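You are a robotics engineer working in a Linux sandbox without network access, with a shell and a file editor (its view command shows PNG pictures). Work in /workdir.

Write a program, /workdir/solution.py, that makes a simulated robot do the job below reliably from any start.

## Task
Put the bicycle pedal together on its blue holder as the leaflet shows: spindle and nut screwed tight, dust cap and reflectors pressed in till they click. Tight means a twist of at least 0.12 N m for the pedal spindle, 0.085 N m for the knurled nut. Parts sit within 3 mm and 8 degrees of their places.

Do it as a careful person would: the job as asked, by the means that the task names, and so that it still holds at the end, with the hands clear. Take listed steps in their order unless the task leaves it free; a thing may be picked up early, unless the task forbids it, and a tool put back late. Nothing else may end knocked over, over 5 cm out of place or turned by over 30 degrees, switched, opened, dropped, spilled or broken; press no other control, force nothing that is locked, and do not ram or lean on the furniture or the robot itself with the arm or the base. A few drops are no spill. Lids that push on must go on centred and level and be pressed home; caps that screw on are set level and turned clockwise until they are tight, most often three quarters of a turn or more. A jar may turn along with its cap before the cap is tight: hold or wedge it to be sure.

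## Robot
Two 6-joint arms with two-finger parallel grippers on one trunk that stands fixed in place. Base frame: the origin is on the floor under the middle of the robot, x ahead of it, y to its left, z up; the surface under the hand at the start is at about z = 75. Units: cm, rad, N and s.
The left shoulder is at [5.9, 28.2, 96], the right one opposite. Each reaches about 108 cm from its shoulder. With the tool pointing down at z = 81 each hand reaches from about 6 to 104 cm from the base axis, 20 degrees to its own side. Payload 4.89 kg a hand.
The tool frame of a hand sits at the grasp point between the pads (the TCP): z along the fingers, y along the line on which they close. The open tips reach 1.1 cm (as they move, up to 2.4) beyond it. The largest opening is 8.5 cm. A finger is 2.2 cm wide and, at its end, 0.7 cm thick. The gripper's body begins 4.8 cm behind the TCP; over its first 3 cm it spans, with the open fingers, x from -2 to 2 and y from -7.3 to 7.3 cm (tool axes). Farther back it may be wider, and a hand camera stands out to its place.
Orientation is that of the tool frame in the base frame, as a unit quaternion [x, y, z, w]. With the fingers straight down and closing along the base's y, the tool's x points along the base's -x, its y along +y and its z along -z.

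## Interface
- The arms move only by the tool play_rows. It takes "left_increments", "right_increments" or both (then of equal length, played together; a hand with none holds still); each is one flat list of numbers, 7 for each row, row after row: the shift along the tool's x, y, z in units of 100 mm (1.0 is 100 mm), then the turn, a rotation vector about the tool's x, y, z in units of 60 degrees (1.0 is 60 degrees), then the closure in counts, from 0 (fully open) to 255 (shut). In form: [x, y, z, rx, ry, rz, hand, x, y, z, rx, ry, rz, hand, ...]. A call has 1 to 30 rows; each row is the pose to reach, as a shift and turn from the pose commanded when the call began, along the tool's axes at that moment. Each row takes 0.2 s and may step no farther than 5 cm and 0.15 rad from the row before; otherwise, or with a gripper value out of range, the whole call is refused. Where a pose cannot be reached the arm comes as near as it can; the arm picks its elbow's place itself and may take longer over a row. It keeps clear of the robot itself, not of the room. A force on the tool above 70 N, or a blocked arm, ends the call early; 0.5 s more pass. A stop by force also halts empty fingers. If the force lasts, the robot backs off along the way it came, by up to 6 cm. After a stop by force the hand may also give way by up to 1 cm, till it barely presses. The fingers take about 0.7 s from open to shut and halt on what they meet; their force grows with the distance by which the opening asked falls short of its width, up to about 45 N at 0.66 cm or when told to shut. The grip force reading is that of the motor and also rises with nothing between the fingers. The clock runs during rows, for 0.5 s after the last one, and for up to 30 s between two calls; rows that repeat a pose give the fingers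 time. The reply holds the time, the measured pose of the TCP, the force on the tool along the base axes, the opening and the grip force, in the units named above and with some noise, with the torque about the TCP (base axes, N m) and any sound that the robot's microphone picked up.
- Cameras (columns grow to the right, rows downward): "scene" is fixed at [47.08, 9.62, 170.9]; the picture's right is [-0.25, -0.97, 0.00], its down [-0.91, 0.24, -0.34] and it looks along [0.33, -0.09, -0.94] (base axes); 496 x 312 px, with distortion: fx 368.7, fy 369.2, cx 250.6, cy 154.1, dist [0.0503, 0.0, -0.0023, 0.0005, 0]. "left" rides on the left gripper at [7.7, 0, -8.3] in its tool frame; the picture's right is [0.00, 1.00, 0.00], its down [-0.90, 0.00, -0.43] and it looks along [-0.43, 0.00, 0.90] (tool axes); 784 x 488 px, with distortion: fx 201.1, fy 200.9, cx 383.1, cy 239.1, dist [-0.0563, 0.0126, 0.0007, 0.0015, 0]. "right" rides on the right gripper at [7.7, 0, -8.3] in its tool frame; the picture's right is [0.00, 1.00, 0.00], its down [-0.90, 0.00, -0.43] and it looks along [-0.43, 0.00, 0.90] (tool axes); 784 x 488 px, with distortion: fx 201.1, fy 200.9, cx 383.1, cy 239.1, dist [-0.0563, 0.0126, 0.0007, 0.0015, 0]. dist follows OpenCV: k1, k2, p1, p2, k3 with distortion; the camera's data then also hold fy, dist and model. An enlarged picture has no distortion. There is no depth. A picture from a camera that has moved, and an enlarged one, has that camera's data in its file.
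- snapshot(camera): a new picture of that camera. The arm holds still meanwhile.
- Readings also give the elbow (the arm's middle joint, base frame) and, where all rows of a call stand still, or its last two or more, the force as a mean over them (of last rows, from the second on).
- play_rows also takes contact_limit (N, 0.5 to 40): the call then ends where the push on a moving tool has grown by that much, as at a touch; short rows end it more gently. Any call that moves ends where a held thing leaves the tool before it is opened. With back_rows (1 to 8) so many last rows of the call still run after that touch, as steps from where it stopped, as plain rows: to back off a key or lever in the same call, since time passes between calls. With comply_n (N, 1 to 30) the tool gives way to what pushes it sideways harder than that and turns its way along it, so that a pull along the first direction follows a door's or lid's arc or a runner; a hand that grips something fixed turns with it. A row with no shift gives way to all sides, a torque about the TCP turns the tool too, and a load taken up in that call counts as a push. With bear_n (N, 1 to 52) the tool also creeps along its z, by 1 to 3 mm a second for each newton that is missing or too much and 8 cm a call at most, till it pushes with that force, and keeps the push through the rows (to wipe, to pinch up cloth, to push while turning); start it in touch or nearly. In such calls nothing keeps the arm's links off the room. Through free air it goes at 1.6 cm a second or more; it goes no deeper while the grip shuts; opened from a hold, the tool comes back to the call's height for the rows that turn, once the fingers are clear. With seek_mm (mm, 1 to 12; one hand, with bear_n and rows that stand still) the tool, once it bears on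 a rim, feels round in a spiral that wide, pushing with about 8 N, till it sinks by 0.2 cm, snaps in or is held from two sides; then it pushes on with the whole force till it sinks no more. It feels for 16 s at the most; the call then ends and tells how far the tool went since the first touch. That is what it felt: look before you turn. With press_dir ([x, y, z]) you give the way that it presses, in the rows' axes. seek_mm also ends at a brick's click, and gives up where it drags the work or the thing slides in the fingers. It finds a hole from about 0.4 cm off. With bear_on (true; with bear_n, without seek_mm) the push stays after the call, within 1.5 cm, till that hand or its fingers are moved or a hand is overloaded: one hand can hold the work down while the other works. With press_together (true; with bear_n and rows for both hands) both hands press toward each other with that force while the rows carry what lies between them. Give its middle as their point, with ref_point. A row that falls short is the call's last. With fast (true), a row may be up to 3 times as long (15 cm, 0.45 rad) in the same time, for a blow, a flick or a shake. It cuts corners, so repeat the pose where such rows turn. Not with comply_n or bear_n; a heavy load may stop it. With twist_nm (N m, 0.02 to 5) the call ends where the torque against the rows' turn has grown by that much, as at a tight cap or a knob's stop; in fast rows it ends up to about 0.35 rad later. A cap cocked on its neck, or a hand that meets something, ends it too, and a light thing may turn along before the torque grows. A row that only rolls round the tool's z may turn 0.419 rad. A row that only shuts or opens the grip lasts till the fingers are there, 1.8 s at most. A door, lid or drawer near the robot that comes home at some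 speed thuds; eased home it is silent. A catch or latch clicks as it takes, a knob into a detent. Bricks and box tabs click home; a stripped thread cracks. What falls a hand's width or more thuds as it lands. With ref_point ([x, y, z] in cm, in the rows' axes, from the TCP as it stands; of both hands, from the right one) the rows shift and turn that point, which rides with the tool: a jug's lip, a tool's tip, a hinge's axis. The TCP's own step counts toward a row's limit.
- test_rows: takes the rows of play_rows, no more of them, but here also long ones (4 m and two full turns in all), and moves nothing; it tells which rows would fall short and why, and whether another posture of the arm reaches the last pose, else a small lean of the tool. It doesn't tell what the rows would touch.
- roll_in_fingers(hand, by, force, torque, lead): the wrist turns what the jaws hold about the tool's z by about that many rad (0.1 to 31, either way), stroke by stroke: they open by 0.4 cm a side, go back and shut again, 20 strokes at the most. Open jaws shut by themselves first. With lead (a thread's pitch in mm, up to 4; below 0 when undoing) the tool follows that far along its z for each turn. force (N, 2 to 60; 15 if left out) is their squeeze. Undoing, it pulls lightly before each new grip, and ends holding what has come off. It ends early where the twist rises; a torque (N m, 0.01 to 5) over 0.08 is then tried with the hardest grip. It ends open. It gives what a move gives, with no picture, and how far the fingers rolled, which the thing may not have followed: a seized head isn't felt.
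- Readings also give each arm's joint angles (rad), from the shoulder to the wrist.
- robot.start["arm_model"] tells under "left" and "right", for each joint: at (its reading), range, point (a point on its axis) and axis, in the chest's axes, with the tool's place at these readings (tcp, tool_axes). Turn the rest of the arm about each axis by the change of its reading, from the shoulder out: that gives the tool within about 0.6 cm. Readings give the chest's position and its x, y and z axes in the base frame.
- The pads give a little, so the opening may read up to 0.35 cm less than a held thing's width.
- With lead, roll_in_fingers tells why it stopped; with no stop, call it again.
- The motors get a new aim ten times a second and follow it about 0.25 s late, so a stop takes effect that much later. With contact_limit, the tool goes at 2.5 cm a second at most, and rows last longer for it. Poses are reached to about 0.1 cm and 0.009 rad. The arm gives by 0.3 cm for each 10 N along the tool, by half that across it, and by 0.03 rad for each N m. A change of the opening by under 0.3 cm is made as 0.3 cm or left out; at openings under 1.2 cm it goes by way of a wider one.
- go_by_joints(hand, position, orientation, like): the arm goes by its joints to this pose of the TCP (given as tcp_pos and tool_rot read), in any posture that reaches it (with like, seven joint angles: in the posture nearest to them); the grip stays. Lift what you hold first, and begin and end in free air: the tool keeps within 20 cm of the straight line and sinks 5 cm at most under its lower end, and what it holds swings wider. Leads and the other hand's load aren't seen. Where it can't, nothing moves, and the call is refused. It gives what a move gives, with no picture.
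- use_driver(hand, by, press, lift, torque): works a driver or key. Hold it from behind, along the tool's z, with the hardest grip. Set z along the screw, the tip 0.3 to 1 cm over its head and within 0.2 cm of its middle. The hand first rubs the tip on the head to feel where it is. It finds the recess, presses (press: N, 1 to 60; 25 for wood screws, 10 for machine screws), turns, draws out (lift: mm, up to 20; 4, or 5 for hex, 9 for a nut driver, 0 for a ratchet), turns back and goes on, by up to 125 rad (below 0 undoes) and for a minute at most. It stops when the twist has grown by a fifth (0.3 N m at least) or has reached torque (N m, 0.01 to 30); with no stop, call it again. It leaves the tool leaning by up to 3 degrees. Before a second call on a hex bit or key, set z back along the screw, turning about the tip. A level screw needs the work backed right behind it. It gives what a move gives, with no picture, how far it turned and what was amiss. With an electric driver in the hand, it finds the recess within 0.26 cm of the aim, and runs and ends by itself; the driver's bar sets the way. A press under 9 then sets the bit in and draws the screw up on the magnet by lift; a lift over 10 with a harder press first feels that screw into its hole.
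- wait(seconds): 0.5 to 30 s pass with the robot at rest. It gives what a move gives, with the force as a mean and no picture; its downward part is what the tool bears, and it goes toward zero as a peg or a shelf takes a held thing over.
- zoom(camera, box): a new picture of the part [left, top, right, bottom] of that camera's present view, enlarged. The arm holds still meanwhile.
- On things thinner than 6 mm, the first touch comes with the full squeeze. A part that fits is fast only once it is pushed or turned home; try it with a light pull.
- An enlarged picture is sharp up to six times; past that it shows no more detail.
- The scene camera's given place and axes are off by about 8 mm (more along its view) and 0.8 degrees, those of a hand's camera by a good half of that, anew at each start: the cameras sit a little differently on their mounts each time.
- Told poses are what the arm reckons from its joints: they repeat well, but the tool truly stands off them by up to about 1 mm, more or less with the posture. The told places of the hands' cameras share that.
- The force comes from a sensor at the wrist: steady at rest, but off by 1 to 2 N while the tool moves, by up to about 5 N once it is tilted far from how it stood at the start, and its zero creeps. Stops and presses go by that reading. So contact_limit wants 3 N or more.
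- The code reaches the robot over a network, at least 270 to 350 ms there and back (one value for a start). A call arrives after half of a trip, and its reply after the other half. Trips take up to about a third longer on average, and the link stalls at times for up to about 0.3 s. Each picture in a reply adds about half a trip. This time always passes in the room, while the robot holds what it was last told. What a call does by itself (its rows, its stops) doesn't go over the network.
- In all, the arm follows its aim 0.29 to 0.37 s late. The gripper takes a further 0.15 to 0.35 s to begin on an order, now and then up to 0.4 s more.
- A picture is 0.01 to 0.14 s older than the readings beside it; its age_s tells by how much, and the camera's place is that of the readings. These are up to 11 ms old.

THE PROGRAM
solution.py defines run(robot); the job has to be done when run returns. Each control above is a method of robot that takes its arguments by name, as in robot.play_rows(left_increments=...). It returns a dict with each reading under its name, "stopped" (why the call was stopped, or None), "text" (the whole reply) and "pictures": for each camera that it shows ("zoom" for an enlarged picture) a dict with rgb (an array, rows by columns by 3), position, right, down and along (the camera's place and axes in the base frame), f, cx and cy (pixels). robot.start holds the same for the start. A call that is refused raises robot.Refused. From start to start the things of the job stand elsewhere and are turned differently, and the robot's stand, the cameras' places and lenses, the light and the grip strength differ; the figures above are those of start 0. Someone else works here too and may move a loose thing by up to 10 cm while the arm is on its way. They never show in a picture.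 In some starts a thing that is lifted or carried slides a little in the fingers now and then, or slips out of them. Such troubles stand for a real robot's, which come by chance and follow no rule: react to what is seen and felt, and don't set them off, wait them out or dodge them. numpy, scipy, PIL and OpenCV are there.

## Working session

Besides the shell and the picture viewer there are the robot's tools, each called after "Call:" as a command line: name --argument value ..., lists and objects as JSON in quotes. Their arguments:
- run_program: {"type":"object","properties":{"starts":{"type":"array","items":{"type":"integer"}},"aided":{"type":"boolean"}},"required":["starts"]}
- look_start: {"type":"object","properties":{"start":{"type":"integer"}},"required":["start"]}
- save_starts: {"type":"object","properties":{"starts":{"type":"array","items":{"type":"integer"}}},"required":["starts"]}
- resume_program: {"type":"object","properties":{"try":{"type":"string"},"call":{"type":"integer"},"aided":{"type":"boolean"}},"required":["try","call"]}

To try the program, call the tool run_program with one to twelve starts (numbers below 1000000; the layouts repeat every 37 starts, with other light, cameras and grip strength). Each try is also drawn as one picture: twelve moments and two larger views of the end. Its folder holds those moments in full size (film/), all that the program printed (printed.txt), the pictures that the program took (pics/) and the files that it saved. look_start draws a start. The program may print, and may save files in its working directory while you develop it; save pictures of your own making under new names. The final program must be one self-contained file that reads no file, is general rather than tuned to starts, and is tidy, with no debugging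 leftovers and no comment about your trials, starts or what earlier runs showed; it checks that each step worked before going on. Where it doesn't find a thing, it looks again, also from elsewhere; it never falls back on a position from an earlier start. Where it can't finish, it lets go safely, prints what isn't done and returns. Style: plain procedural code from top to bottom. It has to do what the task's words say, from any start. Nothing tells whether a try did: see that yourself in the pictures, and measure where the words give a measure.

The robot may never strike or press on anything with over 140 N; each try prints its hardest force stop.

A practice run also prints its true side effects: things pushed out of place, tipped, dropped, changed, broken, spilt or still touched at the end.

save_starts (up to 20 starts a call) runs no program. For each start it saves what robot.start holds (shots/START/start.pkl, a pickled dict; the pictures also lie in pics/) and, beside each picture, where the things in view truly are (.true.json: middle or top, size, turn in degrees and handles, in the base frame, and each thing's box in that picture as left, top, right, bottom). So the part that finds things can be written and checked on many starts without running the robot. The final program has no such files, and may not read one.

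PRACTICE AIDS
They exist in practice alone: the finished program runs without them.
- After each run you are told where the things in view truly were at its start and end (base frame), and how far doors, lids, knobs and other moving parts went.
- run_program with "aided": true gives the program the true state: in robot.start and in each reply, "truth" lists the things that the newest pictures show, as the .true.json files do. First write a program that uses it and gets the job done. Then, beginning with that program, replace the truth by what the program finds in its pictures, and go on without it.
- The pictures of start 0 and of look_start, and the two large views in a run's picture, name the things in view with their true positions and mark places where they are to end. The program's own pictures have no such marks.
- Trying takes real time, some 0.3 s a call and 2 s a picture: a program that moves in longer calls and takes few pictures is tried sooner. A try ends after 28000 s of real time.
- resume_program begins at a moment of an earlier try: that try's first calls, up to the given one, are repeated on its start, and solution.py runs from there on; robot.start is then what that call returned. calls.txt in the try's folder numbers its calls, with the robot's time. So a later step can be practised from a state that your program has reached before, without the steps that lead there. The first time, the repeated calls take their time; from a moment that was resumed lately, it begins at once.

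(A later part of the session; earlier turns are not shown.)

```bash
cd /workdir; cat src/c_vision.py src/d_move.py
```

```text
# ---------------------------------------------------------------- pictures

LENS = np.array([7.69, 0, -8.365])
LENS_AXES = np.array([[0, 1, 0], [-0.9026, 0, -0.4305], [-0.4305, 0, 0.9026]]).T
CHANNEL = {'blue': 0, 'red': 1, 'yellow': 2, 'orange': 2, 'black': 3, 'grey': 4, 'steel': 5, 'robot': 6}


def look(hand, point, radius):
    """An enlarged picture of what lies within a radius of a point."""
    p, R = pose(hand)
    x, y, depth = (point - p - R @ LENS) @ R @ LENS_AXES
    x, y = x / depth, y / depth
    square = min(x * x + y * y, 4.0)
    f = 201 * (1 - 0.0563 * square + 0.0126 * square ** 2)
    half = np.array([392, 244]) / np.clip(244 * depth / (201 * radius * np.hypot(1, y)), 1, 6)
    middle = np.clip([383 + f * x, 239 + f * y], half, [784, 488] - half)
    picture = call('zoom', camera=hand, box=[int(round(v)) for v in (*(middle - half), *(middle + half))])
    keep(hand, picture['pictures']['zoom'])  #DEV
    return view_of(hand, picture['pictures']['zoom'])


def view_of(hand, picture):
    """A picture with its camera, the gripper in it, and maps of how blue, red, yellow, dark and cool it is."""
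    rgb = cv2.GaussianBlur(picture['rgb'].astype(np.float32), (0, 0), 0.8)
    r, g, b = rgb[..., 0], rgb[..., 1], rgb[..., 2]
    cool = (b - r) / (b + r + 12)
    hues = [(cool - 0.08) / 0.3, ((r - g) / (r + g + 12) - 0.2) / 0.3, (-cool - 0.22) / 0.28]
    maps = np.dstack([np.clip(m, 0, 1) for m in hues] + [-np.log(rgb.max(-1) + 12) / 0.55, np.minimum(cool, 0.15) / 0.12])
    return {'hand': hand, 'rgb': rgb, 'maps': maps, 'f': picture['f'], 'middle': np.array([picture['cx'], picture['cy']]),
            'told': (np.array(picture['position']), np.array([picture[k] for k in ('right', 'down', 'along')]).T),
            'gripper': (gripper_shape(max(opening(hand), 0))[:-1], *pose(hand))}


def camera_of(view, mount=None):
    mount = S['mount'][view['hand']] if mount is None else mount
    eye, axes = view['told']
    return eye + axes @ mount[:3], axes @ Rotation.from_rotvec(mount[3:]).as_matrix()


def project(view, points, mount=None):
    eye, axes = camera_of(view, mount)
    q = (points - eye) @ axes
    return view['f'] * q[..., :2] / np.maximum(q[..., 2:], 0.5) + view['middle']


def pixel_size(view, point):
    eye, axes = camera_of(view)
    return (point - eye) @ axes[:, 2] / view['f']


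def inside(view, pixels, border=0):
    return ((pixels >= border) & (pixels < np.array(view['rgb'].shape[1::-1]) - 1 - border)).all(-1)


# ---------------------------------------------------------------- what a shape should look like

def circle_span(radius, origin, rays):
    a, b = (rays[:, :2] ** 2).sum(1) + 1e-12, rays[:, :2] @ origin[:2]
    square = b * b - a * (origin[:2] @ origin[:2] - radius ** 2)
    root = np.sqrt(np.maximum(square, 0))
    return np.where(square > 0, (-b - root) / a, np.inf), np.where(square > 0, (-b + root) / a, -np.inf)


def hit_distance(piece, origin, rays):
    """How far each ray goes till it meets the piece."""
    low, high = (np.array(piece['z'])[:, None] - origin[2]) / (rays[:, 2] + 1e-12)
    near, far = np.minimum(low, high), np.maximum(low, high)
    if 'radius' in piece:
        enter, leave = circle_span(piece['radius'], origin, rays)
        near, far = np.maximum(near, enter), np.minimum(far, leave)
        enter, leave = circle_span(piece['bore'], origin, rays)
        near = np.where((enter < near) & (near < leave), leave, near)
    else:
        corners = piece['corners']
        outward = (np.roll(corners, -1, 0) - corners)[:, ::-1] * [1, -1]
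        slope = rays[:, :2] @ outward.T + 1e-12
        crossing = ((corners - origin[:2]) * outward).sum(1) / slope
        near = np.maximum(near, np.where(slope < 0, crossing, -np.inf).max(1))
        far = np.minimum(far, np.where(slope > 0, crossing, np.inf).min(1))
    return np.where((0 < near) & (near < far), near, np.inf)


def edge_points(piece, eye, spacing):
    """Points along the edges of a piece, and along its outline as seen from the eye, with their directions."""
    z0, z1 = piece['z']
    lines, parts = [], []
    if 'radius' in piece:
        for radius in (piece['radius'], piece['bore']):
            around = polygon(1, max(12, int(2 * np.pi * radius / spacing)))
            for z in (z0, z1) if radius else ():
                parts.append(np.c_[radius * around, np.full(len(around), z), -around[:, 1], around[:, 0], 0 * around[:, 0]])
        if np.hypot(*eye[:2]) > piece['radius']:
            for side in (-1, 1):
                a = np.arctan2(eye[1], eye[0]) + side * np.arccos(piece['radius'] / np.hypot(*eye[:2]))
                lines.append([[piece['radius'] * np.cos(a), piece['radius'] * np.sin(a), z] for z in (z0, z1)])
    else:
        for a, b in zip(piece['corners'], np.roll(piece['corners'], -1, 0)):
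            lines += [[[*a, z0], [*a, z1]], [[*a, z0], [*b, z0]], [[*a, z1], [*b, z1]]]
    for a, b in np.array(lines):
        length = np.linalg.norm(b - a)
        count = int(round(length / spacing))
        shares = (np.arange(count) + 0.5) / max(count, 1)
        parts.append(np.c_[a + np.outer(shares, b - a), np.tile((b - a) / length, (count, 1))])
    return np.vstack(parts)


def outline(view, things, others, spacing):
    """The visible edges of some things: points, normals in the picture, and the contrast expected at each."""
    eye, axes = camera_of(view)
    points, ways = [], []
    for shape, p, Q in things:
        local = np.vstack([edge_points(piece, (eye - p) @ Q, spacing) for piece in shape if 'blunt' not in piece])
        points.append(local[:, :3] @ Q.T + p)
        ways.append(local[:, 3:] @ Q.T)
    points, ways = np.vstack(points), np.vstack(ways)
    pixels = project(view, points)
    normals = (project(view, points + 0.01 * ways) - pixels)[:, ::-1] * [1, -1]
    normals /= np.linalg.norm(normals, axis=1, keepdims=True) + 1e-12
    probes = np.vstack([pixels, pixels - normals, pixels + normals])
    rays = np.c_[(probes - view['middle']) / view['f'], np.ones(len(probes))] @ axes.T
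    depth, channel = np.full(len(rays), np.inf), np.full(len(rays), CHANNEL['steel'])
    for shape, p, Q in things + others:
        for piece in shape:
            distance = hit_distance(piece, (eye - p) @ Q, rays @ Q)
            channel[distance < depth] = CHANNEL[piece['colour']]
            depth = np.minimum(depth, distance)
    seen = inside(view, pixels, 4) & (depth[:len(points)] > (points - eye) @ axes[:, 2] - 0.03)
    _, before, after = channel.reshape(3, -1)
    sign = np.sign(after - before)
    channel = np.where(sign == 0, CHANNEL['black'], np.minimum(before, after))
    weight = np.where(sign == 0, np.array([0, 0.15, 0.15, 0.15, 0.3, 0.5, 0])[before], 1.0)
    seen &= (weight > 0) & ((channel < CHANNEL['black']) | (np.maximum(before, after) < CHANNEL['robot']))
    return {'points': points[seen], 'normals': normals[seen], 'channel': channel[seen], 'sign': sign[seen],
            'weight': weight[seen]}


def blurred(view, blur):
    blur = max(1, int(round(blur)))
    if blur not in view:
        view[blur] = cv2.GaussianBlur(view['maps'], (0, 0), 0.6 * blur) if blur > 1 else view['maps']
    return view[blur], blur


def contrast(view, edges, pixels, blur):
    """How well the picture shows the expected contrast across each edge point at these pixels, from -1 to 1."""
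    maps, blur = blurred(view, blur)
    sides = []
    for side in (-1, 1):
        spots = np.rint(pixels + side * (blur + 0.5) * edges['normals']).astype(int)
        sides.append(maps[np.clip(spots[..., 1], 0, maps.shape[0] - 1), np.clip(spots[..., 0], 0, maps.shape[1] - 1),
                          edges['channel']])
    step = sides[0] - sides[1]
    return np.clip(np.where(edges['sign'] == 0, np.abs(step), step * edges['sign']), -1, 1)


def agreement(view, edges, points, blur):
    """The mean contrast along the edges, were they at these points."""
    return contrast(view, edges, project(view, points), blur) @ edges['weight'] / (edges['weight'].sum() + 3)


def matches(view, edges, reach):
    """For each edge point the pixel on its normal where the picture's edge lies, and how clear that is."""
    pixels = project(view, edges['points'])
    offsets = np.arange(-reach - 1.5, reach + 1.6, 0.5)
    spots = pixels + offsets[:, None, None] * edges['normals']
    values = map_coordinates(view['maps'], [spots[..., 1], spots[..., 0], np.broadcast_to(edges['channel'], spots.shape[:2])],
                             order=1, mode='nearest')
    step = values[:-6] - values[6:]
    step = np.where(edges['sign'] == 0, np.abs(step), step * edges['sign'])
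    offsets = offsets[3:-3, None]
    peak = (step * (1 - 0.5 * (offsets / reach) ** 2)).argmax(0)
    near = np.maximum(step, 0) ** 3 * (np.abs(offsets - offsets[peak, 0]) <= 1.5)
    shift_by = (near * offsets).sum(0) / (near.sum(0) + 1e-9)
    clear = np.clip(2 * step[peak, np.arange(len(peak))] - 0.1, 0, 1) * edges['weight']
    return pixels + shift_by[:, None] * edges['normals'], clear


# ---------------------------------------------------------------- fitting shapes to pictures

def displace(points, pivot, frame, change):
    """Points moved by changes of (x, y, z in cm; turns about x, y, z in degrees) in a frame through a pivot."""
    change = np.atleast_2d(change)
    turns = Rotation.from_rotvec(np.radians(change[:, 3:]) @ frame.T).as_matrix()
    return (points - pivot) @ turns.transpose(0, 2, 1) + (pivot + change[:, :3] @ frame.T)[:, None]


def fit(view, things, others, pivot, leeway, frame=np.eye(3)):
    """Moves things, as one and within a leeway, till their edges lie on the picture's.

    Gives their new places and a score from 0 (not there) to about 1.
    """
    leeway = np.array(leeway, float)
    free = leeway > 0
    pixel = pixel_size(view, pivot)
    size = max(np.linalg.norm(corners_of(piece) @ Q.T + p - pivot, axis=1).max() for shape, p, Q in things for piece in shape)
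    unit = np.r_[np.full(3, pixel), np.full(3, np.degrees(pixel / size))]

    def apply(change):
        origin_and_axes = [displace(np.vstack([p, p + Q.T]), pivot, frame, change)[0] for _, p, Q in things]
        return [(thing[0], rows[0], (rows[1:] - rows[0]).T) for thing, rows in zip(things, origin_and_axes)]

    span = leeway / unit
    while span.max() > 3:
        blur = 2.0
        while np.prod(2 * np.ceil(span / (1.5 * blur)) + 1) > 4000:
            blur *= 1.2
        edges = outline(view, things, others, max(0.04 * size, 6 * pixel))
        if len(edges['points']) < 12:
            return [thing[1:] for thing in things], 0.0
        ticks = [np.linspace(-s, s, 2 * int(np.ceil(s / (1.5 * blur))) + 1) for s in span]
        changes = np.stack(np.meshgrid(*ticks), -1).reshape(-1, 6) * unit
        scores = agreement(view, edges, displace(edges['points'], pivot, frame, changes), blur)
        best = changes[np.argmax(scores - 0.01 * ((changes[:, free] / leeway[free]) ** 2).sum(1))]
        things, pivot = apply(best), pivot + frame @ best[:3]
        span = np.minimum(span, 2.5 * blur) * (blur > 2)
    for reach in (4, 3, 2):
        edges = outline(view, things, others, max(0.015 * size, 4 * pixel))
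        if len(edges['points']) < 12:
            return [thing[1:] for thing in things], 0.0
        targets, clear = matches(view, edges, reach)
        moved_to = project(view, displace(edges['points'], pivot, frame, np.vstack([np.zeros(6), np.diag(unit)[free]])))
        misses = ((targets - moved_to[0]) * edges['normals']).sum(1)
        slopes = ((moved_to[1:] - moved_to[0]) * edges['normals']).sum(2).T
        amounts = np.zeros(free.sum())
        for _ in range(5):
            weights = clear / (1 + ((misses - slopes @ amounts) / (0.4 * reach)) ** 2)
            amounts = np.linalg.solve(slopes.T * weights @ slopes + 0.1 * np.eye(free.sum()), slopes.T * weights @ misses)
        change = amounts @ np.diag(unit)[free]
        things, pivot = apply(change), pivot + frame @ change[:3]
    edges = outline(view, things, others, max(0.015 * size, 4 * pixel))
    return [thing[1:] for thing in things], agreement(view, edges, edges['points'], max(1, 0.03 / pixel))


def calibrate(hand, views):
    """Finds how the hand's camera really sits, and where the holder is, from views of the holder."""
    for leeway in ((2.2, 2.2, 2.0, 0, 0, 6), (0.2, 0.2, 0.2, 0, 0, 1), (0.05, 0.05, 0, 0, 0, 0)):
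        p, Q = S['holder']
        pairs = []
        for view in views:
            (where,), score = fit(view, [(SHAPE['holder'], p, Q)], [view['gripper']], p + UP * 2, leeway)
            if score > 0.4:
                edges = outline(view, [(SHAPE['holder'], *where)], [view['gripper']], 0.15)
                targets, clear = matches(view, edges, 2)
                local = (edges['points'] - where[0]) @ where[1]
                pairs.append((view, local, targets, edges['normals'] * (clear * (1 + (local[:, 2] > 3)))[:, None]))
        if len(pairs) < 4:
            return False

        def misses(x):
            each = [((project(view, local @ spin(x[9]).T + x[6:9], x[:6]) - targets) * normals).sum(1)
                    for view, local, targets, normals in pairs]
            return np.concatenate(each + [3 * x[:3], 200 * x[3:6]])

        x = least_squares(misses, np.r_[S['mount'][hand], p, heading(Q[:, 0])], loss='soft_l1', x_scale='jac').x
        S['mount'][hand], S['holder'], S['board'][hand] = x[:6], (x[6:9], spin(x[9])), x[8]
    note('calibrated', hand, len(pairs), x[:3], np.degrees(x[3:6]), x[6:], round(np.std(misses(x)), 2))  #DEV
    return True


# ---------------------------------------------------------------- picking parts out of pictures

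# For each thing: the colour that gives it away, the height on its axis at which that shows,
# and the score with which it is believed from afar.
MARK = {'holder': ('blue', 2.0, 0.45), 'seal': ('red', 0.3, 0.5), 'large bearing': ('blue', 0.8, 0.5),
        'reflector': ('orange', 3.0, 0.58), 'sleeve': ('yellow', 2.5, 0.5), 'small bearing': ('yellow', 0.8, 0.5),
        'cap': ('black', 1.0, 0.6), 'spindle': ('black', 1.8, 0.42), 'body': ('black', 3.0, 0.38),
        'nut': ('grey', 0.9, 0.33)}
SYMMETRY = {'holder': 180, 'body': 180, 'reflector': 180, 'spindle': 60}


def stain(view, colour):
    """Where a picture has this colour, from 0 to 1."""
    blue, red, yellow, dark, cool = view['maps'].transpose(2, 0, 1)
    r, g, _ = view['rgb'].transpose(2, 0, 1)
    if colour == 'black':
        return np.clip(dark - np.percentile(dark, 30) - 1, 0, 1) * (g - r < 0.09 * (g + r + 12)) * (blue < 0.5)
    if colour == 'grey':
        around = cv2.medianBlur(np.clip(40 * cool + 160, 0, 255).astype(np.uint8), 71) / 40 - 4
        return np.clip(1.5 * (cool - around) - 0.3, 0, 1) * (dark < np.percentile(dark, 30) + 1.2) * (blue < 0.5)
    if colour == 'orange':
        return yellow * (red < 0.8) * np.clip(0.5 + 4 * red, 0, 1)
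    return {'blue': blue, 'red': red * (red > 0.7), 'yellow': yellow * (red < 0.8) * np.clip(1 - 2 * red, 0.5, 1)}[colour]


def leads(view, name, middle, half):
    """The strongest patches of a thing's colour over a level field, where no known thing accounts for them."""
    colour, mark, _ = MARK[kind(name)]
    known = np.zeros(view['rgb'].shape[:2], np.uint8)
    for shape, p, Q in scenery() + [view['gripper']]:
        for piece in shape:
            if CHANNEL[colour] in (CHANNEL[piece['colour']], CHANNEL['black'], CHANNEL['grey']):
                corners = project(view, corners_of(piece) @ Q.T + p)
                cv2.fillConvexPoly(known, cv2.convexHull(np.rint(corners).astype(np.int32)), 1)
    image = stain(view, colour) * (1 - cv2.dilate(known, np.ones((9, 9))))
    ticks = [np.arange(-h, h, CELL) for h in half[:2]]
    cells = np.stack(np.meshgrid(*ticks, [mark]), -1)[:, :, 0] @ middle[1].T + middle[0]
    strength = cv2.remap(image.astype(np.float32), project(view, cells).astype(np.float32), None, cv2.INTER_LINEAR)
    size = {'holder': 3.0, 'body': 1.2, 'sleeve': 0.8, 'reflector': 0.8}.get(kind(name), 0.55) / CELL
    strength = cv2.GaussianBlur(strength, (0, 0), size)
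    peaks = (strength == cv2.dilate(strength, np.ones((int(4 * size) | 1,) * 2))) & (strength > 0.1)
    peaks &= strength > 0.4 * strength.max()
    return sorted(zip(strength[peaks], cells[peaks]), key=lambda lead: -lead[0])[:4]


def resting_ways(name, fallen):
    """How a part may rest, as (axes, height of its origin, the turn after which it looks the same)."""
    k = kind(name)
    ways = [(np.eye(3), z, SYMMETRY.get(k, 0)) for z in ([0, -STAND[k][0]['z'][0]] if k in STAND else [0])]
    if not fallen:
        return ways
    if k == 'body':
        return ways + [(spin(90, (1, 0, 0)), 1.4, 360)]
    if k == 'spindle':
        return ways + [(spin(94.3, (0, 1, 0)) @ spin(30), 1.18, 360)]
    ways.append((spin(90, (0, 1, 0)), WIDTH[k] / 2, 180 if k in ('seal', 'sleeve', 'reflector') else 360))
    return ways + [(spin(180, (1, 0, 0)), height(k), 0)] * (k == 'cap')


def floor_under(hand, point):
    p, Q = S['holder']
    return S['board'][hand] - BOARD[2] * (np.abs((point - p) @ Q)[:2] > BOARD[:2] + 0.5).any()


def size_up(view, name, sighted, z, axes, reach, swing):
    """Fits a part that rests at a height with its mark in line with a sighted point; gives (score, place, axes)."""
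    eye = camera_of(view)[0]
    mark = axes[:, 2] * MARK[kind(name)][1]
    pivot = eye + (sighted - eye) * (z + mark[2] - eye[2]) / (sighted[2] - eye[2])
    shape = SHAPE[kind(name)] + stand_of(name, pivot - mark, axes)
    ((p, Q),), score = fit(view, [(shape, pivot - mark, axes)], scenery() + [view['gripper']], pivot,
                           (reach, reach, 0, 0, 0, swing))
    ends = project(view, np.array([p, p + Q[:, 2] * height(name)]))
    return score * (0.5 + 0.5 * inside(view, ends, 8).mean()), p, Q


def hunt(views, name, fallen=False, margin=0):
    """Looks for a part in some pictures of the board and a margin around it; True if it was found."""
    found = [(0.0, None, None)]
    for view in views:
        for strength, sighted in leads(view, name, S['holder'], BOARD + margin):
            floor = floor_under(view['hand'], sighted)
            for axes, z, period in resting_ways(name, fallen):
                for yaw in np.arange(0, max(period, 1), 30):
                    score, p, Q = size_up(view, name, sighted, floor + z, spin(yaw) @ axes, 3.0 if height(name) > 4 else 1.0,
                                          16 * (period > 0))
                    doubt = any(n == kind(name) and np.linalg.norm(p - q) < 1 for n, q in S['mistakes'])
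                    bonus = 0.1 * bool(stand_of(name, p, Q)) * (-1 if fallen else 1)
                    found.append((score * (0.8 + 0.3 * strength + bonus - 0.3 * doubt), p, Q))
    score, p, Q = max(found, key=lambda option: option[0])
    note_hunt(name, found)  #DEV
    if score > MARK[kind(name)][2]:
        S['loose'][name] = p, Q
    return name in S['loose']


# ---------------------------------------------------------------- getting about

def in_reach(hand, stops):
    """Whether the arm can follow straight lines through these (TCP, az, tilt)."""
    for (p0, az0, tilt0), (p1, az1, tilt1) in zip(stops, stops[1:]):
        for share in np.linspace(0.1, 0.9, 9):
            R = tool_axes(az0 + share * (az1 - az0), tilt0 + share * (tilt1 - tilt0))
            if slack(hand, p0 + share * (p1 - p0), R) < -0.3:
                return False
    return True


def travel(hand, tcp, az, tilt, hanging=0.0, without=()):
    """Goes up, across over everything and stays above tcp; True if it got there."""
    z_start = travel_height(pose(hand)[1], hanging, without)
    z_end = max(tcp[2], travel_height(tool_axes(az, tilt), hanging, without))
    rise(hand, z_start)
    start, end = (pose(hand)[0], *angles(hand)), (np.r_[tcp[:2], z_end], az, tilt)
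    stops = [start, end]
    for inward in range(4, 30, 4):
        if in_reach(hand, stops):
            break
        stops = [start]
        for p, a, t in (start, end):
            out = (p - [6, 42 * SIDE[hand], 0]) * [1, 1, 0]
            stops.append((p - inward * out / np.linalg.norm(out), a, t))
        stops.append(end)
    return all(go(hand, *stop) for stop in stops[1:])


def park(hand):
    if np.linalg.norm(pose(hand)[0][:2] - [45, 48 * SIDE[hand]]) > 3:
        travel(hand, np.array([45, 48 * SIDE[hand], 100]), 0, 10)


def take_over(hand):
    """Only one hand at a time works over the board."""
    park('left' if hand == 'right' else 'right')
    S['busy'] = hand


def stand_over(hand, point, az, tilt, spot, gap, above):
    """Brings a spot of the empty tool to a little above a point."""
    take_over(hand)
    rise(hand, travel_height(pose(hand)[1]))
    S['gap'][hand] = gap
    point = point + UP * above
    return (travel(hand, point - tool_axes(az, tilt) @ spot, az, tilt)
            and go(hand, point, az, tilt, spot, step=2.5))
```

```bash
cd /workdir; cat src/e_sight.py; cat src/x_truth.py
```

```text
# ---------------------------------------------------------------- looking about

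PARTS = ('seal', 'large bearing', 'reflector 1', 'reflector 2', 'sleeve', 'small bearing', 'cap', 'spindle', 'body', 'nut')
# Views of the holder that pin down a camera: (az, tilt, the holder's place along the tool's x and z).
SURVEY = ((100, 0, 4, 10), (100, 0, 4, 4), (60, 50, 10, 4), (60, 50, 10, 20), (0, 0, 10, 20),
          (-80, 50, 10, 4), (-100, 0, 4, 4), (-120, 50, 10, 20))


def drawn_in(hand, tcp, R):
    """The place nearest to tcp, on the way to the shoulder, that the arm reaches with ease."""
    inward = ([6, 42 * SIDE[hand], 0] - tcp) * [1, 1, 0]
    places = [tcp + k * inward / np.linalg.norm(inward) for k in range(30)]
    return next((p for p in places if slack(hand, p, R) > 0.5), places[-1])


def overlook(hand, point, az, radius):
    """A picture of the surroundings of a point from well above."""
    take_over(hand)
    rise(hand, travel_height(pose(hand)[1]))
    S['gap'][hand] = 0
    R = tool_axes(az, 20)
    travel(hand, drawn_in(hand, point + spin(az) @ [-13.5, 0, 29] - R @ LENS, R), az, 20)
    return look(hand, point, radius)


def find_holder():
    for hand, y in (('right', -5), ('left', 10), ('right', -30), ('left', 30)):
        middle = np.array([80, y, TABLE + BOARD[2]])
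        view = overlook(hand, middle, 0, 26)
        found = [(0, None)]
        for _, sighted in leads(view, 'holder', (middle, np.eye(3)), (25, 40)):
            for yaw in range(0, 180, 30):
                (where,), score = fit(view, [(SHAPE['holder'], sighted - 2 * UP, spin(yaw))], [view['gripper']], sighted,
                                      (2.5, 2.5, 2.5, 0, 0, 16))
                found.append((score, where))
        score, where = max(found, key=lambda option: option[0])
        note('holder', len(found), round(score, 2), where and where[0])  #DEV
        if score > MARK['holder'][2]:
            S['holder'] = where[0], spin(wrap(heading(where[1][:, 0]), 180))
            return
    raise Trouble('the blue holder cannot be found')


def gauge(hand):
    """Looks at the holder from all round to learn how the hand's camera sits."""
    views, land = [], relief()
    for az, tilt, x, z in SURVEY:
        R, target = tool_axes(az * SIDE[hand], tilt), S['holder'][0] + 3 * UP
        tcp = target - R @ [x, 0, z]
        tcp = drawn_in(hand, np.r_[tcp[:2], max(tcp[2], travel_height(R))], R)
        across, down, depth = (target - tcp - R @ LENS) @ R @ LENS_AXES
        clear = -0.85 < down / depth < (0.08 if abs(across / depth) < 0.6 else 0.4) and abs(across / depth) < 1.1
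        if clear and crowding(land, tcp, R, 0) == 0 and travel(hand, tcp, az * SIDE[hand], tilt):
            views.append(look(hand, target - UP, 8))
    return calibrate(hand, views)


def survey():
    """Finds the holder and every part. Till they are known, the hands stay above the tallest of them."""
    S['fixtures'] = [([block(-1, 1, -1, 1, 0, BOARD[2] + 12, 'steel')], TABLE * UP, np.eye(3))]
    find_holder()
    views = []
    for hand in ('right', 'left'):
        for y in (9, 29):
            p, Q = S['holder']
            views.append(overlook(hand, p + Q @ [-3.5, y * SIDE[hand], 0], 0, 16.5))
        if not (gauge(hand) or gauge(hand)):
            raise Trouble(f'the {hand} camera does not see the holder clearly')
    for name in PARTS:
        hunt(views, name)
    for name in PARTS:
        if name not in S['loose']:
            search(name)
    S['fixtures'] = []


def search(name):
    """Looks for a part: first where it was last seen, then all over the board, then from other sides."""
    p, Q = S['holder']
    last = S['last seen'].get(name, p)
    spots = sorted((p + Q @ [-3.5, y, 0] for y in (-29, -9, 9, 29)), key=lambda spot: np.linalg.norm(spot - last))
    stations = [(np.r_[last[:2], p[2]], 0, 13)] + [(spot, 0, 16.5) for spot in spots]
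    stations += [(spot + Q @ [x, 0, 0], az, 14) for x, az in ((7, 70), (7, -70), (-14, 0)) for spot in spots]
    for count, (point, az, radius) in enumerate(stations):
        if count == 9:
            S['mistakes'].clear()
        hand = S['busy'] if point[1] * SIDE[S['busy']] > -12 else 'left' if point[1] > 0 else 'right'
        if hunt([overlook(hand, point, az, radius)], name, fallen=True, margin=14 * (count > 4)):
            return
    raise Trouble(f'the {name} cannot be found')


def close_look(hand, name, p, Q):
    return look(hand, p + Q[:, 2] * 0.55 * height(name), {'spindle': 6.5, 'body': 5.0}.get(name, max(2.4, 0.7 * height(name))))


def sight(hand, name, where, reach):
    """Measures a loose part from close by; None if it is not within reach of where it was."""
    p, Q = where
    view = close_look(hand, name, p, Q)
    mark = p + Q[:, 2] * MARK[kind(name)][1]
    score, p, Q = max((size_up(view, name, mark, floor_under(hand, p) + z, Q, reach, 15 * (period > 0))
                       for axes, z, period in resting_ways(name, True) if abs(axes[2, 2] - Q[2, 2]) < 0.5),
                      key=lambda option: option[0])
    if name in ('seal', 'large bearing') and score > 0.7:
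        shape = SHAPE[name] + stand_of(name, p, Q)
        ((by_size, _),), _ = fit(view, [(shape, p, Q)], [view['gripper']], p, (0.02, 0.02, 0.02, 0, 0, 0))
        p = p + 0.5 * (by_size - p) * (abs(by_size[2] - p[2]) < 0.2)
    note_sight(hand, name, score, p, Q)  #DEV
    return (p, Q) if score > 0.7 * MARK[kind(name)][2] else None


def sight_held():
    """Checks how the held part sits between the fingers, and takes note if it has slid."""
    hand, name, foot, axes = S['held']
    tcp, R = pose(hand)
    things = [(SHAPE[kind(name)], tcp + R @ foot, R @ axes)]
    view = close_look(hand, name, *things[0][1:])
    others = scenery() + [view['gripper']]
    pivot = tcp + R @ [0, 0, 1.5]
    ((p, Q),), as_taken = fit(view, things, others, pivot, (0.02, 0.02, 0, 0, 0, 0), R)
    ((slid, axes),), score = fit(view, things, others, pivot, (0.7, 0.02, 0.7, 0, 12, 0), R)
    note_held(as_taken, R.T @ (p - things[0][1]), score, R.T @ (slid - things[0][1]), slid, axes)  #DEV
    if score > max(1.15 * as_taken + 0.03, 0.6 * MARK[kind(name)][2]):
        S['held'] = hand, name, R.T @ (slid - tcp), R.T @ axes
    elif as_taken > 0.6 * MARK[kind(name)][2]:
        S['held'] = hand, name, R.T @ (p - tcp), S['held'][3]
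    return max(score, as_taken) > 0.6 * MARK[kind(name)][2]


def in_hand():
    """The held part as a thing in the room, if there is one."""
    if S['held'] is None:
        return []
    hand, name, foot, axes = S['held']
    tcp, R = pose(hand)
    return [(SHAPE[kind(name)], tcp + R @ foot, R @ axes)]


def sight_fitted(view, name, seeds, leeway, least):
    """Finds how a part on the tower is turned and how high it sits; True if it shows with at least this score."""
    start, Q = placed(name)
    riders = [n for n in S['fitted'] if name == 'body' and kind(n) == 'reflector']
    others = scenery([name] + riders) + in_hand() + [view['gripper']]
    ((p, Q),), score = max((fit(view, [(SHAPE[kind(name)], start, spin(yaw) @ Q)], others, start + UP * height(name) / 2, leeway)
                            for yaw in seeds), key=lambda option: option[1])
    note('fitted', name, round(score, 2), p - S['holder'][0], round(heading(Q[:, 0]), 1), brief(true_of(name, p)))  #DEV
    if score < least or np.linalg.norm((p - start)[:2]) > 0.7:
        return False
    z = max(p[2] - S['holder'][0][2], SEAT[kind(name)])
    S['fitted'][name] = np.r_[S['fitted'][name][0][:2], z], carrier(name)[1].T @ Q
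    return True


def sight_tower(hand):
    """Measures the holder again as this hand sees it, and the body's turn on it; True if they were seen."""
    p, Q = S['holder']
    view = look(hand, p + UP * (6 if 'body' in S['fitted'] else 2.5), 7.5)
    others = scenery()[len(S['fixtures']) + 1:] + in_hand() + [view['gripper']]
    (where,), score = fit(view, [(SHAPE['holder'], p, Q)], others, p + 2 * UP, (0.4, 0.4, 0.02, 0, 0, 3))
    note('tower', hand, round(score, 2), where[0], round(heading(where[1][:, 0]), 1), true_brief('holder'))  #DEV
    if score > 0.4 and abs(where[0][2] - S['board'][hand]) < 0.3:
        S['holder'] = where
    if 'body' in S['fitted']:
        leeway = (0.02, 0.02, 0, 0, 0, 15)
        return sight_fitted(view, 'body', [0], leeway, 0.4) or sight_fitted(view, 'body', range(0, 180, 20), leeway, 0.3)
    return score > 0.4


def sight_hexagon(hand):
    view = look(hand, placed('spindle')[0] + 1.8 * UP, 2.8)
    return sight_fitted(view, 'spindle', (0, 20, 40), (0, 0, 0.6, 0, 0, 11), 0.3)


def view_tower():
    """Looks down on the tower from close above it."""
    point, spot = S['holder'][0] + 17 * UP, np.array([0, 0, 4.0])
    stance = best_stance(point, lambda tilt: spot, 6.0, (15, 20, 25, 30, 35))
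    if stance is None:
        raise Trouble('no hand can look at the pedal')
    hand, az, tilt = stance
    stand_over(hand, point, az, tilt, spot, 6.0, 0)
    return sight_tower(hand)


def on_tower(name):
    """Looks whether a part sits on its place or a little above it."""
    hand = S['busy']
    rise(hand, travel_height(pose(hand)[1]))
    p, Q = goal_of(name)
    holder, axes = carrier(name)
    S['fitted'][name] = axes.T @ (p + 0.9 * UP - holder), axes.T @ Q
    for again in (np.linalg.norm((pose(hand)[0] - p)[:2]) > 5, True):
        if again:
            view_tower()
        view = close_look(S['busy'], name, *placed(name))
        seeds = {'spindle': (0, 20, 40), 'body': (0, 20, -20)}.get(name, [0])
        if sight_fitted(view, name, seeds, (0.1, 0.1, 1.2, 0, 0, 11 * (len(seeds) > 1)), 0.65 * MARK[kind(name)][2]):
            return True
    del S['fitted'][name]
    return False


# ---- dev shim
import pickle, traceback, inspect
np.set_printoptions(precision=2, suppress=True, linewidth=220)
NAMES={'seal ring':'seal','spacer sleeve':'sleeve','pedal body':'body','pedal spindle':'spindle','knurled nut':'nut','dust cap':'cap','pedal reflector':'reflector','pedal holder':'holder'}
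D={'n':0,'T':{},'all':[]}
def begin_log():
    D['log']=open('log.txt','w'); D['calls']=open('moves.txt','w')
    take_truth(S['robot'].start)
def note(*a):
    t=f"#{D['n']} t={S['reply'].get('time_s',0):.0f} "+' '.join(str(x) for x in a).replace('np.float64','').replace('array','').replace('\n','')
    D['log'].write(t+'\n'); D['log'].flush(); D['calls'].write(t+'\n')
def tname(t): return NAMES.get(t['name'],t['name'])
def take_truth(reply):
    D['truth']=reply.get('truth') or []
    for t in D['truth']:
        D['all']=[u for u in D['all'] if u['name']!=t['name'] or (tname(t)=='reflector' and np.linalg.norm(np.subtract(u['centre'],t['centre']))>1)]+[t]
def log_call(control,arguments,reply):
    D['n']+=1
    if reply.get('pictures'): take_truth(reply)
    if 'left_tcp_pos' in reply and control!='zoom':
        h=next((x for x in SIDE if x+'_increments' in arguments),S['busy'])
        notes=[l[:150] for l in reply['text'].split('\n') if not l.startswith(('left_','right_','chest','time_s','left joints','right joints','stops so far')) and l.strip()]
        opts={k:v for k,v in arguments.items() if k in('contact_limit','bear_n','twist_nm','seek_mm','comply_n')}
        az,tilt=angles(h)
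        D['calls'].write(f"#{D['n']} t={reply['time_s']:.1f} {h[0]} n={len(arguments.get(h+'_increments',[]))//7} {opts or ''} p={pose(h)[0]} az={az:.1f} tilt={tilt:.1f} F={reply[h+'_force']} M={reply[h+'_moment']} w={opening(h)} g={reply[h+'_grasp_force']} {notes or ''}\n"); D['calls'].flush()
        odd=[l for l in notes if not any(k in l for k in('torque grew','changed by as much'))]
        if odd: note('   text',odd)
def true_of(name,near=None,pool='truth'):
    c=[t for t in D[pool] if tname(t)==kind(name)]
    if near is not None: c.sort(key=lambda t:np.linalg.norm(np.array(t['centre'][:2])-near[:2]))
    return c[0] if c else None
def brief(t): return t and f"{tname(t)}:{t['centre']} z{t['foot_top_z'][0]} y{t['yaw']:.0f} t{t['tilt']}"
def true_brief(name): return brief(true_of(name))
def true_error(name,p,Q,pool='truth'):
    t=true_of(name,p,pool)
    if t is None: return None
    return p+Q[:,2]*height(name)/2-t['centre'], t['tilt'], wrap(heading(Q[:,0])-t['yaw'],SYMMETRY.get(kind(name),1e-3))
def note_hunt(name,found):
    sc,p,Q=max(found,key=lambda f:f[0])
    if p is None: return note('hunt',name,'nothing')
    w=max([f for f in found[1:] if np.linalg.norm(f[1][:2]-p[:2])>2.5],key=lambda f:f[0],default=(0,p))
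    e=true_error(name,p,Q,'all')
    note('hunt',name,len(found),f'{sc:.2f}',p-S['holder'][0],f'up {Q[2,2]:.1f}','err',e and (e[0],e[1],round(e[2])),f'| other {w[0]:.2f}',w[1]-S['holder'][0],'WRONG' if e and np.linalg.norm(e[0])>1.2 else '')
def note_sight(hand,name,score,p,Q):
    e=true_error(name,p,Q); L=tool_axes(angles(hand)[0],0)
    note('sight',name,hand[0],f'{score:.2f}','err',e and (e[0]@L*[1,1,-1],e[1],round(e[2],1)),'OFF' if e and np.linalg.norm(e[0])>0.35 else '')
def note_held(s0,d0,s1,d1,p1,Q1):
    hand,name,foot,axes=S['held']; tcp,R=pose(hand); e=true_error(name,tcp+R@foot,R@axes)
    tilt=np.degrees(Rotation.from_matrix(R.T@Q1@axes.T).as_rotvec()[1])
    note('held',name,f'{s0:.2f}',d0,f'free {s1:.2f}',d1,f'{tilt:.1f}','true slide',e and (-e[0]@R,e[1],round(e[2],1)),'SLID' if e and (np.linalg.norm(e[0])>0.3 or 1.5<e[1]<178) else '')
def note_truth():
    if 'truth' not in S['robot'].start: return
    call('snapshot',camera=S['busy'])
    note('   truth',' | '.join(brief(t) for t in D['truth'] if tname(t) in [kind(n) for n in S['fitted']][-2:]+['holder']))
def keep(hand,pic):
    tag=next(f.function for f in inspect.stack()[2:] if f.function not in('look','close_look'))
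    state={k:S.get(k) for k in('holder','loose','fitted','held','slots','gap','mount','board','fixtures')}
    pic={k:v for k,v in pic.items() if k!='rgb'}
    name=next((f.frame.f_locals['name'] for f in inspect.stack()[2:5] if 'name' in f.frame.f_locals),'')
    pickle.dump(dict(n=D['n'],tag=tag,name=name,hand=hand,pic=pic,pose=pose(hand),width=opening(hand),truth=D['truth'],state=state),open(f"v{D['n']:04d}_{tag}.pkl",'wb'))
```

```bash
cd /workdir; cat src/f_steps.py
```

```text
# ---------------------------------------------------------------- fetching

def holds(hand, name):
    return -0.4 < opening(hand) - WIDTH[kind(name)] < 0.25


def forget(name):
    """Takes a part off the map of the board; the stand that it rested on stays."""
    p, Q = S['loose'].pop(name)
    S['last seen'][name] = p
    if stand_of(name, p, Q):
        S['fixtures'].append((stand_of(name, p, Q), p, Q))


def still_there(hand, name, reach):
    """Looks at a loose part again and keeps what was seen; False if it is gone or stands otherwise."""
    p, Q = before = S['loose'].pop(name)
    seen = sight(hand, name, before, reach)
    S['loose'][name] = seen or before
    if seen is None:
        S['mistakes'].append((kind(name), p))
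        forget(name)
        return False
    turned = abs(wrap(heading(seen[1][:, 0]) - heading(Q[:, 0]), 180))
    return np.abs((seen[0] - p) / [0.8, 0.8, 0.3]).max() < 1 and (turned < 12 or name == 'spindle')


def pick_up(name):
    """Takes a part into a hand and returns that hand, or None if this try failed."""
    if name not in S['loose']:
        search(name)
    if S['loose'][name][1][2, 2] < 0.9:  #DEV
        raise Trouble('fallen')  #DEV
    plan = plan_carry(name)
    note('plan', name, plan, S['loose'][name][0])  #DEV
    if plan is None:
        raise Trouble(f'no hand can bring the {name} from where it is to its place')
    hand, az, tilt, grip, spot, gap = plan

    def point():
        p, Q = S['loose'][name]
        return p + Q @ grip

    yaw = heading(S['loose'][name][1][:, 0])
    above = height(name) - grip[2] + 2.5
    if not (stand_over(hand, point(), az, tilt, spot, gap, above) and still_there(hand, name, 1.2)):
        return None
    if kind(name) in ('body', 'reflector'):
        az += wrap(heading(S['loose'][name][1][:, 0]) - yaw, 180)
    go(hand, point() + UP * (above - 1.0), az, tilt, spot)
    arrived = go(hand, point(), az, tilt, spot, step=0.5, contact_limit=6)
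    if not (still_there(hand, name, 0.4) and arrived):
        return None
    tcp, R = pose(hand)
    if np.linalg.norm(point() - tcp - R @ spot) > 0.2:
        go(hand, point(), az, tilt, spot, step=0.5, contact_limit=6)
    jaws(hand, 0)
    p, Q = S['loose'][name]
    forget(name)
    if not holds(hand, name):
        jaws(hand, gap)
        return None
    tcp, R = pose(hand)
    if kind(name) == 'reflector':
        Q = spin(wrap(heading(R[:, 1]) - heading(Q[:, 0]), 180)) @ Q
    S['held'] = hand, name, R.T @ (p - tcp) * [1, 0, 1], R.T @ Q
    return hand


def lost(hand, name):
    """True if the part has slipped out of the hand."""
    if holds(hand, name):
        return False
    jaws(hand, 0)
    if holds(hand, name):
        return False
    note('LOST', name)  #DEV
    S['last seen'][name] = pose(hand)[0]
    S['held'] = None
    return True


def line_up(hand, name, entry):
    """Holds the part upright just above the height where it meets the tower; gives (az, tilt) or None."""
    gap = WIDTH[kind(name)] + 0.6
    for again in (False, True, True):
        foot, axes = S['held'][2:]
        cost, az, tilt = arrival(hand, name, foot, axes, gap, tower_relief(name))
        if not np.isfinite(cost):
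            return None
        R = tool_axes(az, tilt)
        point = np.r_[goal_of(name)[0][:2], S['holder'][0][2] + entry + 1.0]
        arrived = travel(hand, point - R @ foot, az, tilt, -(R @ foot)[2])
        if lost(hand, name):
            return None
        if arrived:
            sight_held()
            sight_tower(hand)
            now = S['held'][3]
            if abs(np.degrees(np.arctan2(-now[0, 2], -now[2, 2])) - tilt) < 4:
                break
    else:
        return None
    foot, axes = S['held'][2:]
    tilt = np.degrees(np.arctan2(-axes[0, 2], -axes[2, 2]))
    p, Q = goal_of(name)
    if kind(name) in ('body', 'reflector'):
        az += wrap(heading(Q[:, 0]) - heading(tool_axes(az, tilt) @ axes[:, 0]), 180)
    go(hand, np.r_[p[:2], S['holder'][0][2] + entry + 0.4], az, tilt, foot, step=1.0)
    return None if lost(hand, name) else (az, tilt)


def foot_height():
    """Height of the held part's foot above the holder's foot."""
    hand, _, foot, _ = S['held']
    tcp, R = pose(hand)
    return (tcp + R @ foot)[2] - S['holder'][0][2]


def lower(hand, name, stance, enough, force):
    """Lowers the held part till its foot is below the height that is enough; on a rim it tries a little aside."""
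    goal = np.r_[goal_of(name)[0][:2], S['holder'][0][2]]
    low = LET_GO.get(kind(name), SEAT[kind(name)]) - 0.3
    level, way = spin(stance[0]), 0
    for ahead, aside in ((0, 0), (0.12, 0), (-0.12, 0), (0.25, 0), (-0.25, 0), (0, 0.15), (0, -0.15)):
        point = goal + level @ [way * ahead, aside, 0]
        if way:
            go(hand, point + UP * (foot_height() + 0.4), *stance, S['held'][2], step=0.3, contact_limit=12)
        go(hand, point + UP * low, *stance, S['held'][2], step=0.4, contact_limit=force)
        if not lost(hand, name) and foot_height() > enough:
            bear(hand, force + 2, rows=3)
        if S['held'] is None or lost(hand, name):
            return False
        note('set', name, (way * ahead, aside), 'foot', round(foot_height(), 2), 'enough', enough, S['reply'][hand + '_force'] @ level)  #DEV
        if foot_height() < enough:
            return True
        way = way or np.copysign(1, S['reply'][hand + '_force'] @ level[:, 0])
    return False


def mount(name, entry, enough, force, twist=False):
    """Fetches a part and leaves it on the tower; with twist it gets a sixth of a turn clockwise under a push."""
    for _ in range(12):
        if S['held'] is None and pick_up(name) is None:
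            continue
        hand = S['held'][0]
        stance = line_up(hand, name, entry)
        if stance is None and S['held'] is not None:
            put_down()
            continue
        if stance is not None and lower(hand, name, stance, enough, force):
            if twist:
                push = 0.45 * S['reply'][hand + '_grasp_force'] if 'bearing' in name else 4
                bear(hand, push, rows=4)
                turn(hand, goal_of(name)[0], -55, step=4, bear_n=push)
                note('twisted in', name, round(foot_height(), 2))  #DEV
            S['held'], S['last seen'][name] = None, goal_of(name)[0]
            jaws(hand, WIDTH[kind(name)] + 0.8)
        if S['held'] is None and on_tower(name):
            return
    raise Trouble(f'the {name} would not go onto its place')


def put_down():
    """Stands the held part on the board again."""
    hand, name, foot, axes = S['held']
    note('PUT DOWN', name)  #DEV
    raise Trouble(f'the {name} sits badly in the hand')


def mark_home(name):
    offset, axes = S['fitted'][name]
    S['fitted'][name] = np.r_[offset[:2], SEAT[kind(name)]], axes


# ---------------------------------------------------------------- pressing and screwing

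def press(name, forces, gap=0.0, tilts=TILTS, azimuths=AZIMUTHS, aside=0.0, clicks=False):
    """Presses on a fitted part with the fingertips; True once it is home."""
    def spot(tilt):
        return np.array([1.0 * (tilt > 0), 0, tip_reach(gap)])

    def top():
        p, Q = placed(name)
        return p + UP * height(name) + aside * Q[:, 0]

    home = S['holder'][0][2] + SEAT[kind(name)] + height(name)
    beside = [n for n in S['fitted'] if n != 'cap' or name == 'cap']
    stance = best_stance(np.r_[top()[:2], home], spot, gap, tilts, azimuths, beside)
    if stance is None:
        raise Trouble(f'no hand can press on the {name}')
    hand, az, tilt = stance
    other = hand != S['busy']
    stand_over(hand, top(), az, tilt, spot(tilt), gap, 3.0 if gap == 0 else SPINDLE_TOP - SEAT[name] + 1.0)
    if other:
        sight_tower(hand)
    go(hand, top() + UP * 0.8, az, tilt, spot(tilt), step=0.5, contact_limit=8)
    go(hand, np.r_[top()[:2], home - 0.5], az, tilt, spot(tilt), step=0.4, contact_limit=5)
    clicked = 'heard' in S['reply']['text']
    proud = before = (pose(hand)[0] + pose(hand)[1] @ spot(tilt))[2] - home
    for count, force in enumerate(forces):
        if clicked if clicks else (count > 1 and proud < 0.2 and before - proud < 0.04):
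            break
        clicked = 'heard' in bear(hand, force)['text']
        before, proud = proud, (pose(hand)[0] + pose(hand)[1] @ spot(tilt))[2] - home
        note('press', name, force, round(proud, 2), clicked)  #DEV
    note('pressed', name, stance, round(proud, 2), clicked)  #DEV
    rise(hand, pose(hand)[0][2] + 1.5)
    if abs(proud) < 0.25:
        mark_home(name)
    return abs(proud) < 0.25


def screw_down(name, grip, spot, gap):
    """Turns a part clockwise, stroke by stroke, till it resists; gives the hand and its sweep."""
    def point():
        return placed(name)[0] + UP * grip

    plan = plan_strokes(point(), spot, gap, TILTS[:8], list(S['fitted']))
    note('strokes', name, plan)  #DEV
    if plan is None:
        raise Trouble(f'no hand can turn the {name}')
    hand, tilt, first, last = plan
    stand_over(hand, point(), first, tilt, spot(tilt), gap, 4.5)
    sight_tower(hand)
    go(hand, point(), first, tilt, spot(tilt), step=0.5, contact_limit=8)
    turns, balks = 0.0, 0
    while balks < 2 and turns < 7:
        swing_back(hand, point(), first, tilt, spot(tilt))
        jaws(hand, 0)
        if not holds(hand, name):
            jaws(hand, gap)
            raise Trouble(f'the {name} is not where it was set')
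        stopped = turn(hand, point(), last - first, PITCH, twist_nm=0.08)['stopped']
        made = wrap(first - angles(hand)[0] - 120) + 120
        turns += made / 360
        offset, axes = S['fitted'][name]
        S['fitted'][name] = np.r_[offset[:2], max(SEAT[name], offset[2] - PITCH * made / 360)], axes
        note('stroke', name, round(turns, 2), stopped and stopped[:60])  #DEV
        jaws(hand, gap)
        balks = balks + 1 if made < 30 else 0
        if stopped and turns > 5:
            break
    return plan


def swing_back(hand, point, az, tilt, spot):
    """Turns the open jaws back around what stands between them."""
    if az - angles(hand)[0] > 10:
        turn(hand, point, az - angles(hand)[0])
    tcp, R = pose(hand)
    if np.linalg.norm(tcp + R @ spot - point) > 0.08:
        go(hand, point, az, tilt, spot, step=1.0)


def tighten(hand, centre, last, aim, step):
    """Shuts the jaws and turns clockwise, at most to the heading last; True once the twist reaches the aim."""
    gap = S['gap'][hand]
    zero = 0.0
    for _ in range(3):
        play(hand, [(np.zeros(3), np.zeros(3))] * 2)
        zero += twist_on(hand, centre) / 3
    jaws(hand, 0)
    twist = 0.0
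    while twist < aim and angles(hand)[0] - 5 > last:
        turn(hand, centre, -step if twist > 0.08 else -5)
        twist = twist_on(hand, centre) - zero
        note('twist', round(angles(hand)[0]), round(twist, 3), opening(hand))  #DEV
    jaws(hand, gap)
    return twist >= aim


def fit_spindle():
    def shaft_spot(tilt):
        return np.array([0, 0, 1.2])

    def hex_spot(tilt):
        return np.array([0.7, 0, tip_reach(2.0) - 0.35])

    mount('spindle', BOSS_TOP, BOSS_TOP - 0.15, 5, twist=True)
    screw_down('spindle', 9.0, shaft_spot, 2.0)
    for _ in range(6):
        centre = S['holder'][0] + UP * (BOSS_TOP + 0.7)
        plan = plan_strokes(centre, hex_spot, 3.2, (30, 35), ['spindle'])
        note('hex', plan)  #DEV
        if plan is None:
            break
        hand, tilt, first, last = plan
        stand_over(hand, centre, first - 30, tilt, hex_spot(tilt), 3.2, 3.0)
        sight_tower(hand)
        if not sight_hexagon(hand):
            continue
        p, Q = placed('spindle')
        if p[2] - S['holder'][0][2] > SEAT['spindle'] + 0.2:
            screw_down('spindle', 9.0, shaft_spot, 2.0)
            continue
        centre = np.r_[p[:2], centre[2]]
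        az = first - (first - heading(Q[:, 0])) % 60
        go(hand, centre + UP * 1.5, az, tilt, hex_spot(tilt))
        go(hand, centre, az, tilt, hex_spot(tilt), step=0.4, contact_limit=8)
        if tighten(hand, centre, max(last, az - 70), 0.27, 2):
            return mark_home('spindle')
    raise Trouble('the spindle is not tight')


def fit_bearing(name, rest, least_tilt):
    mount(name, SPINDLE_TOP, rest, 8, twist=True)
    if not any(press(name, (22, 29, 36, 43, 50), 1.05, [t for t in TILTS if t >= least_tilt]) for _ in range(3)):
        raise Trouble(f'the {name} does not go home')


def fit_loosely(name):
    mount(name, SPINDLE_TOP, SEAT[name] + 0.35, 8)
    mark_home(name)


def fit_nut():
    def spot(tilt):
        return np.array([0.6 * (tilt > 6), 0, 2.0])

    mount('nut', SPINDLE_TOP, SPINDLE_TOP - 0.1, 5, twist=True)
    for aim in (0.14, 0.125, 0.11, 0.11):
        hand, tilt, first, last = screw_down('nut', 0.6, spot, 2.6)
        passes = 0
        for _ in range(4):
            if passes < 2:
                centre = placed('nut')[0] + UP * 0.6
                swing_back(hand, centre, first, tilt, spot(tilt))
                passes += tighten(hand, centre, max(last, first - 70), aim, 4)
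        if passes == 2 and press('nut', (), 1.05):
            return
    raise Trouble('the nut is not tight')


def square_body():
    """The body spins freely on its bearings: turns it to lie along the holder."""
    for _ in range(3):
        if not view_tower():
            continue
        p, Q = placed('body')
        error = wrap(heading(goal_of('body')[1][:, 0]) - heading(Q[:, 0]), 180)
        note('body yaw error', round(error, 1))  #DEV
        if abs(error) < 3:
            return
        turn_body(p + UP * 4.9, heading(Q[:, 0]), error)
    raise Trouble('the body does not lie along the holder')


def turn_body(hub, yaw, error):
    spot = np.array([0, 0, 1.8])
    for share in (1.0, 0.5, 0.25):
        best = None
        for tilt in TILTS:
            for az in wrap(yaw + np.array([0, 180, 15, -15, 165, 195, 30, -30, 150, 210])):
                for hand in SIDE:
                    ends = [(a, tool_axes(a, tilt)) for a in (az, az + share * error)]
                    if best is None and all(abs(a) < 150 and slack(hand, hub - R @ spot + UP * 5, R) > 0.3 for a, R in ends):
                        best = hand, az, tilt
        if best is not None:
            hand, az, tilt = best
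            stand_over(hand, hub, az, tilt, spot, 4.0, 4.5)
            if go(hand, hub, az, tilt, spot, step=0.5, contact_limit=6):
                jaws(hand, 0)
                turn(hand, hub, share * error)
                jaws(hand, 4.0)
            return


def fit_cap():
    mount('cap', SPINDLE_TOP, SEAT['cap'] + 0.5, 8)
    if not any(press('cap', (20, 30, 40, 50), clicks=True) for _ in range(2)):
        raise Trouble('the dust cap does not click in')


def fit_reflector(name):
    mount(name, 11.1, 9.0, 5)
    p, Q = placed(name)
    azimuths = wrap(heading(Q[:, 1]) + np.array([0, 180]))
    if not any(press(name, (15, 25, 35, 50), azimuths=azimuths[np.abs(azimuths) < 150], aside=0.4 * S['slots'][0],
                     clicks=True) for _ in range(2)):
        raise Trouble('a reflector does not click in')
    S['slots'].pop(0)


# ---------------------------------------------------------------- the job

def run(robot):
    S.update(robot=robot, reply=robot.start, gap={'left': 8.5, 'right': 8.5}, fixtures=[], loose={}, fitted={},
             hulls={}, busy='left', held=None, slots=[-1, 1], holder=None, board={}, mistakes=[],
             mount={hand: np.zeros(6) for hand in SIDE})
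    S['last seen'] = {}
    begin_log()  #DEV
    steps = [('finding the parts', survey),
             ('spindle', fit_spindle),
             ('seal ring', lambda: fit_loosely('seal')),
             ('large bearing', lambda: fit_bearing('large bearing', 6.3, 25)),
             ('sleeve', lambda: fit_loosely('sleeve')),
             ('body', lambda: fit_loosely('body')),
             ('small bearing', lambda: fit_bearing('small bearing', SPINDLE_TOP - 0.06, 0)),
             ('nut', fit_nut),
             ('dust cap', fit_cap),
             ('body in line', square_body),
             ('first reflector', lambda: fit_reflector('reflector 1')),
             ('second reflector', lambda: fit_reflector('reflector 2')),
             ('last check of the body', square_body)]
    steps = steps[:D.get('steps', 99)]  #DEV
    try:
        while steps:
            note('=====', steps[0][0])  #DEV
            steps[0][1]()
            steps.pop(0)
            note_truth()  #DEV
        print('The pedal is assembled.')
    except (Trouble, robot.Refused) as reason:
        print(f'Stopped: {reason}. Not done: {", ".join(name for name, _ in steps)}.')
        note('STOPPED', reason)  #DEV
        note_truth()  #DEV
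    for hand in SIDE:
        park(hand)
```

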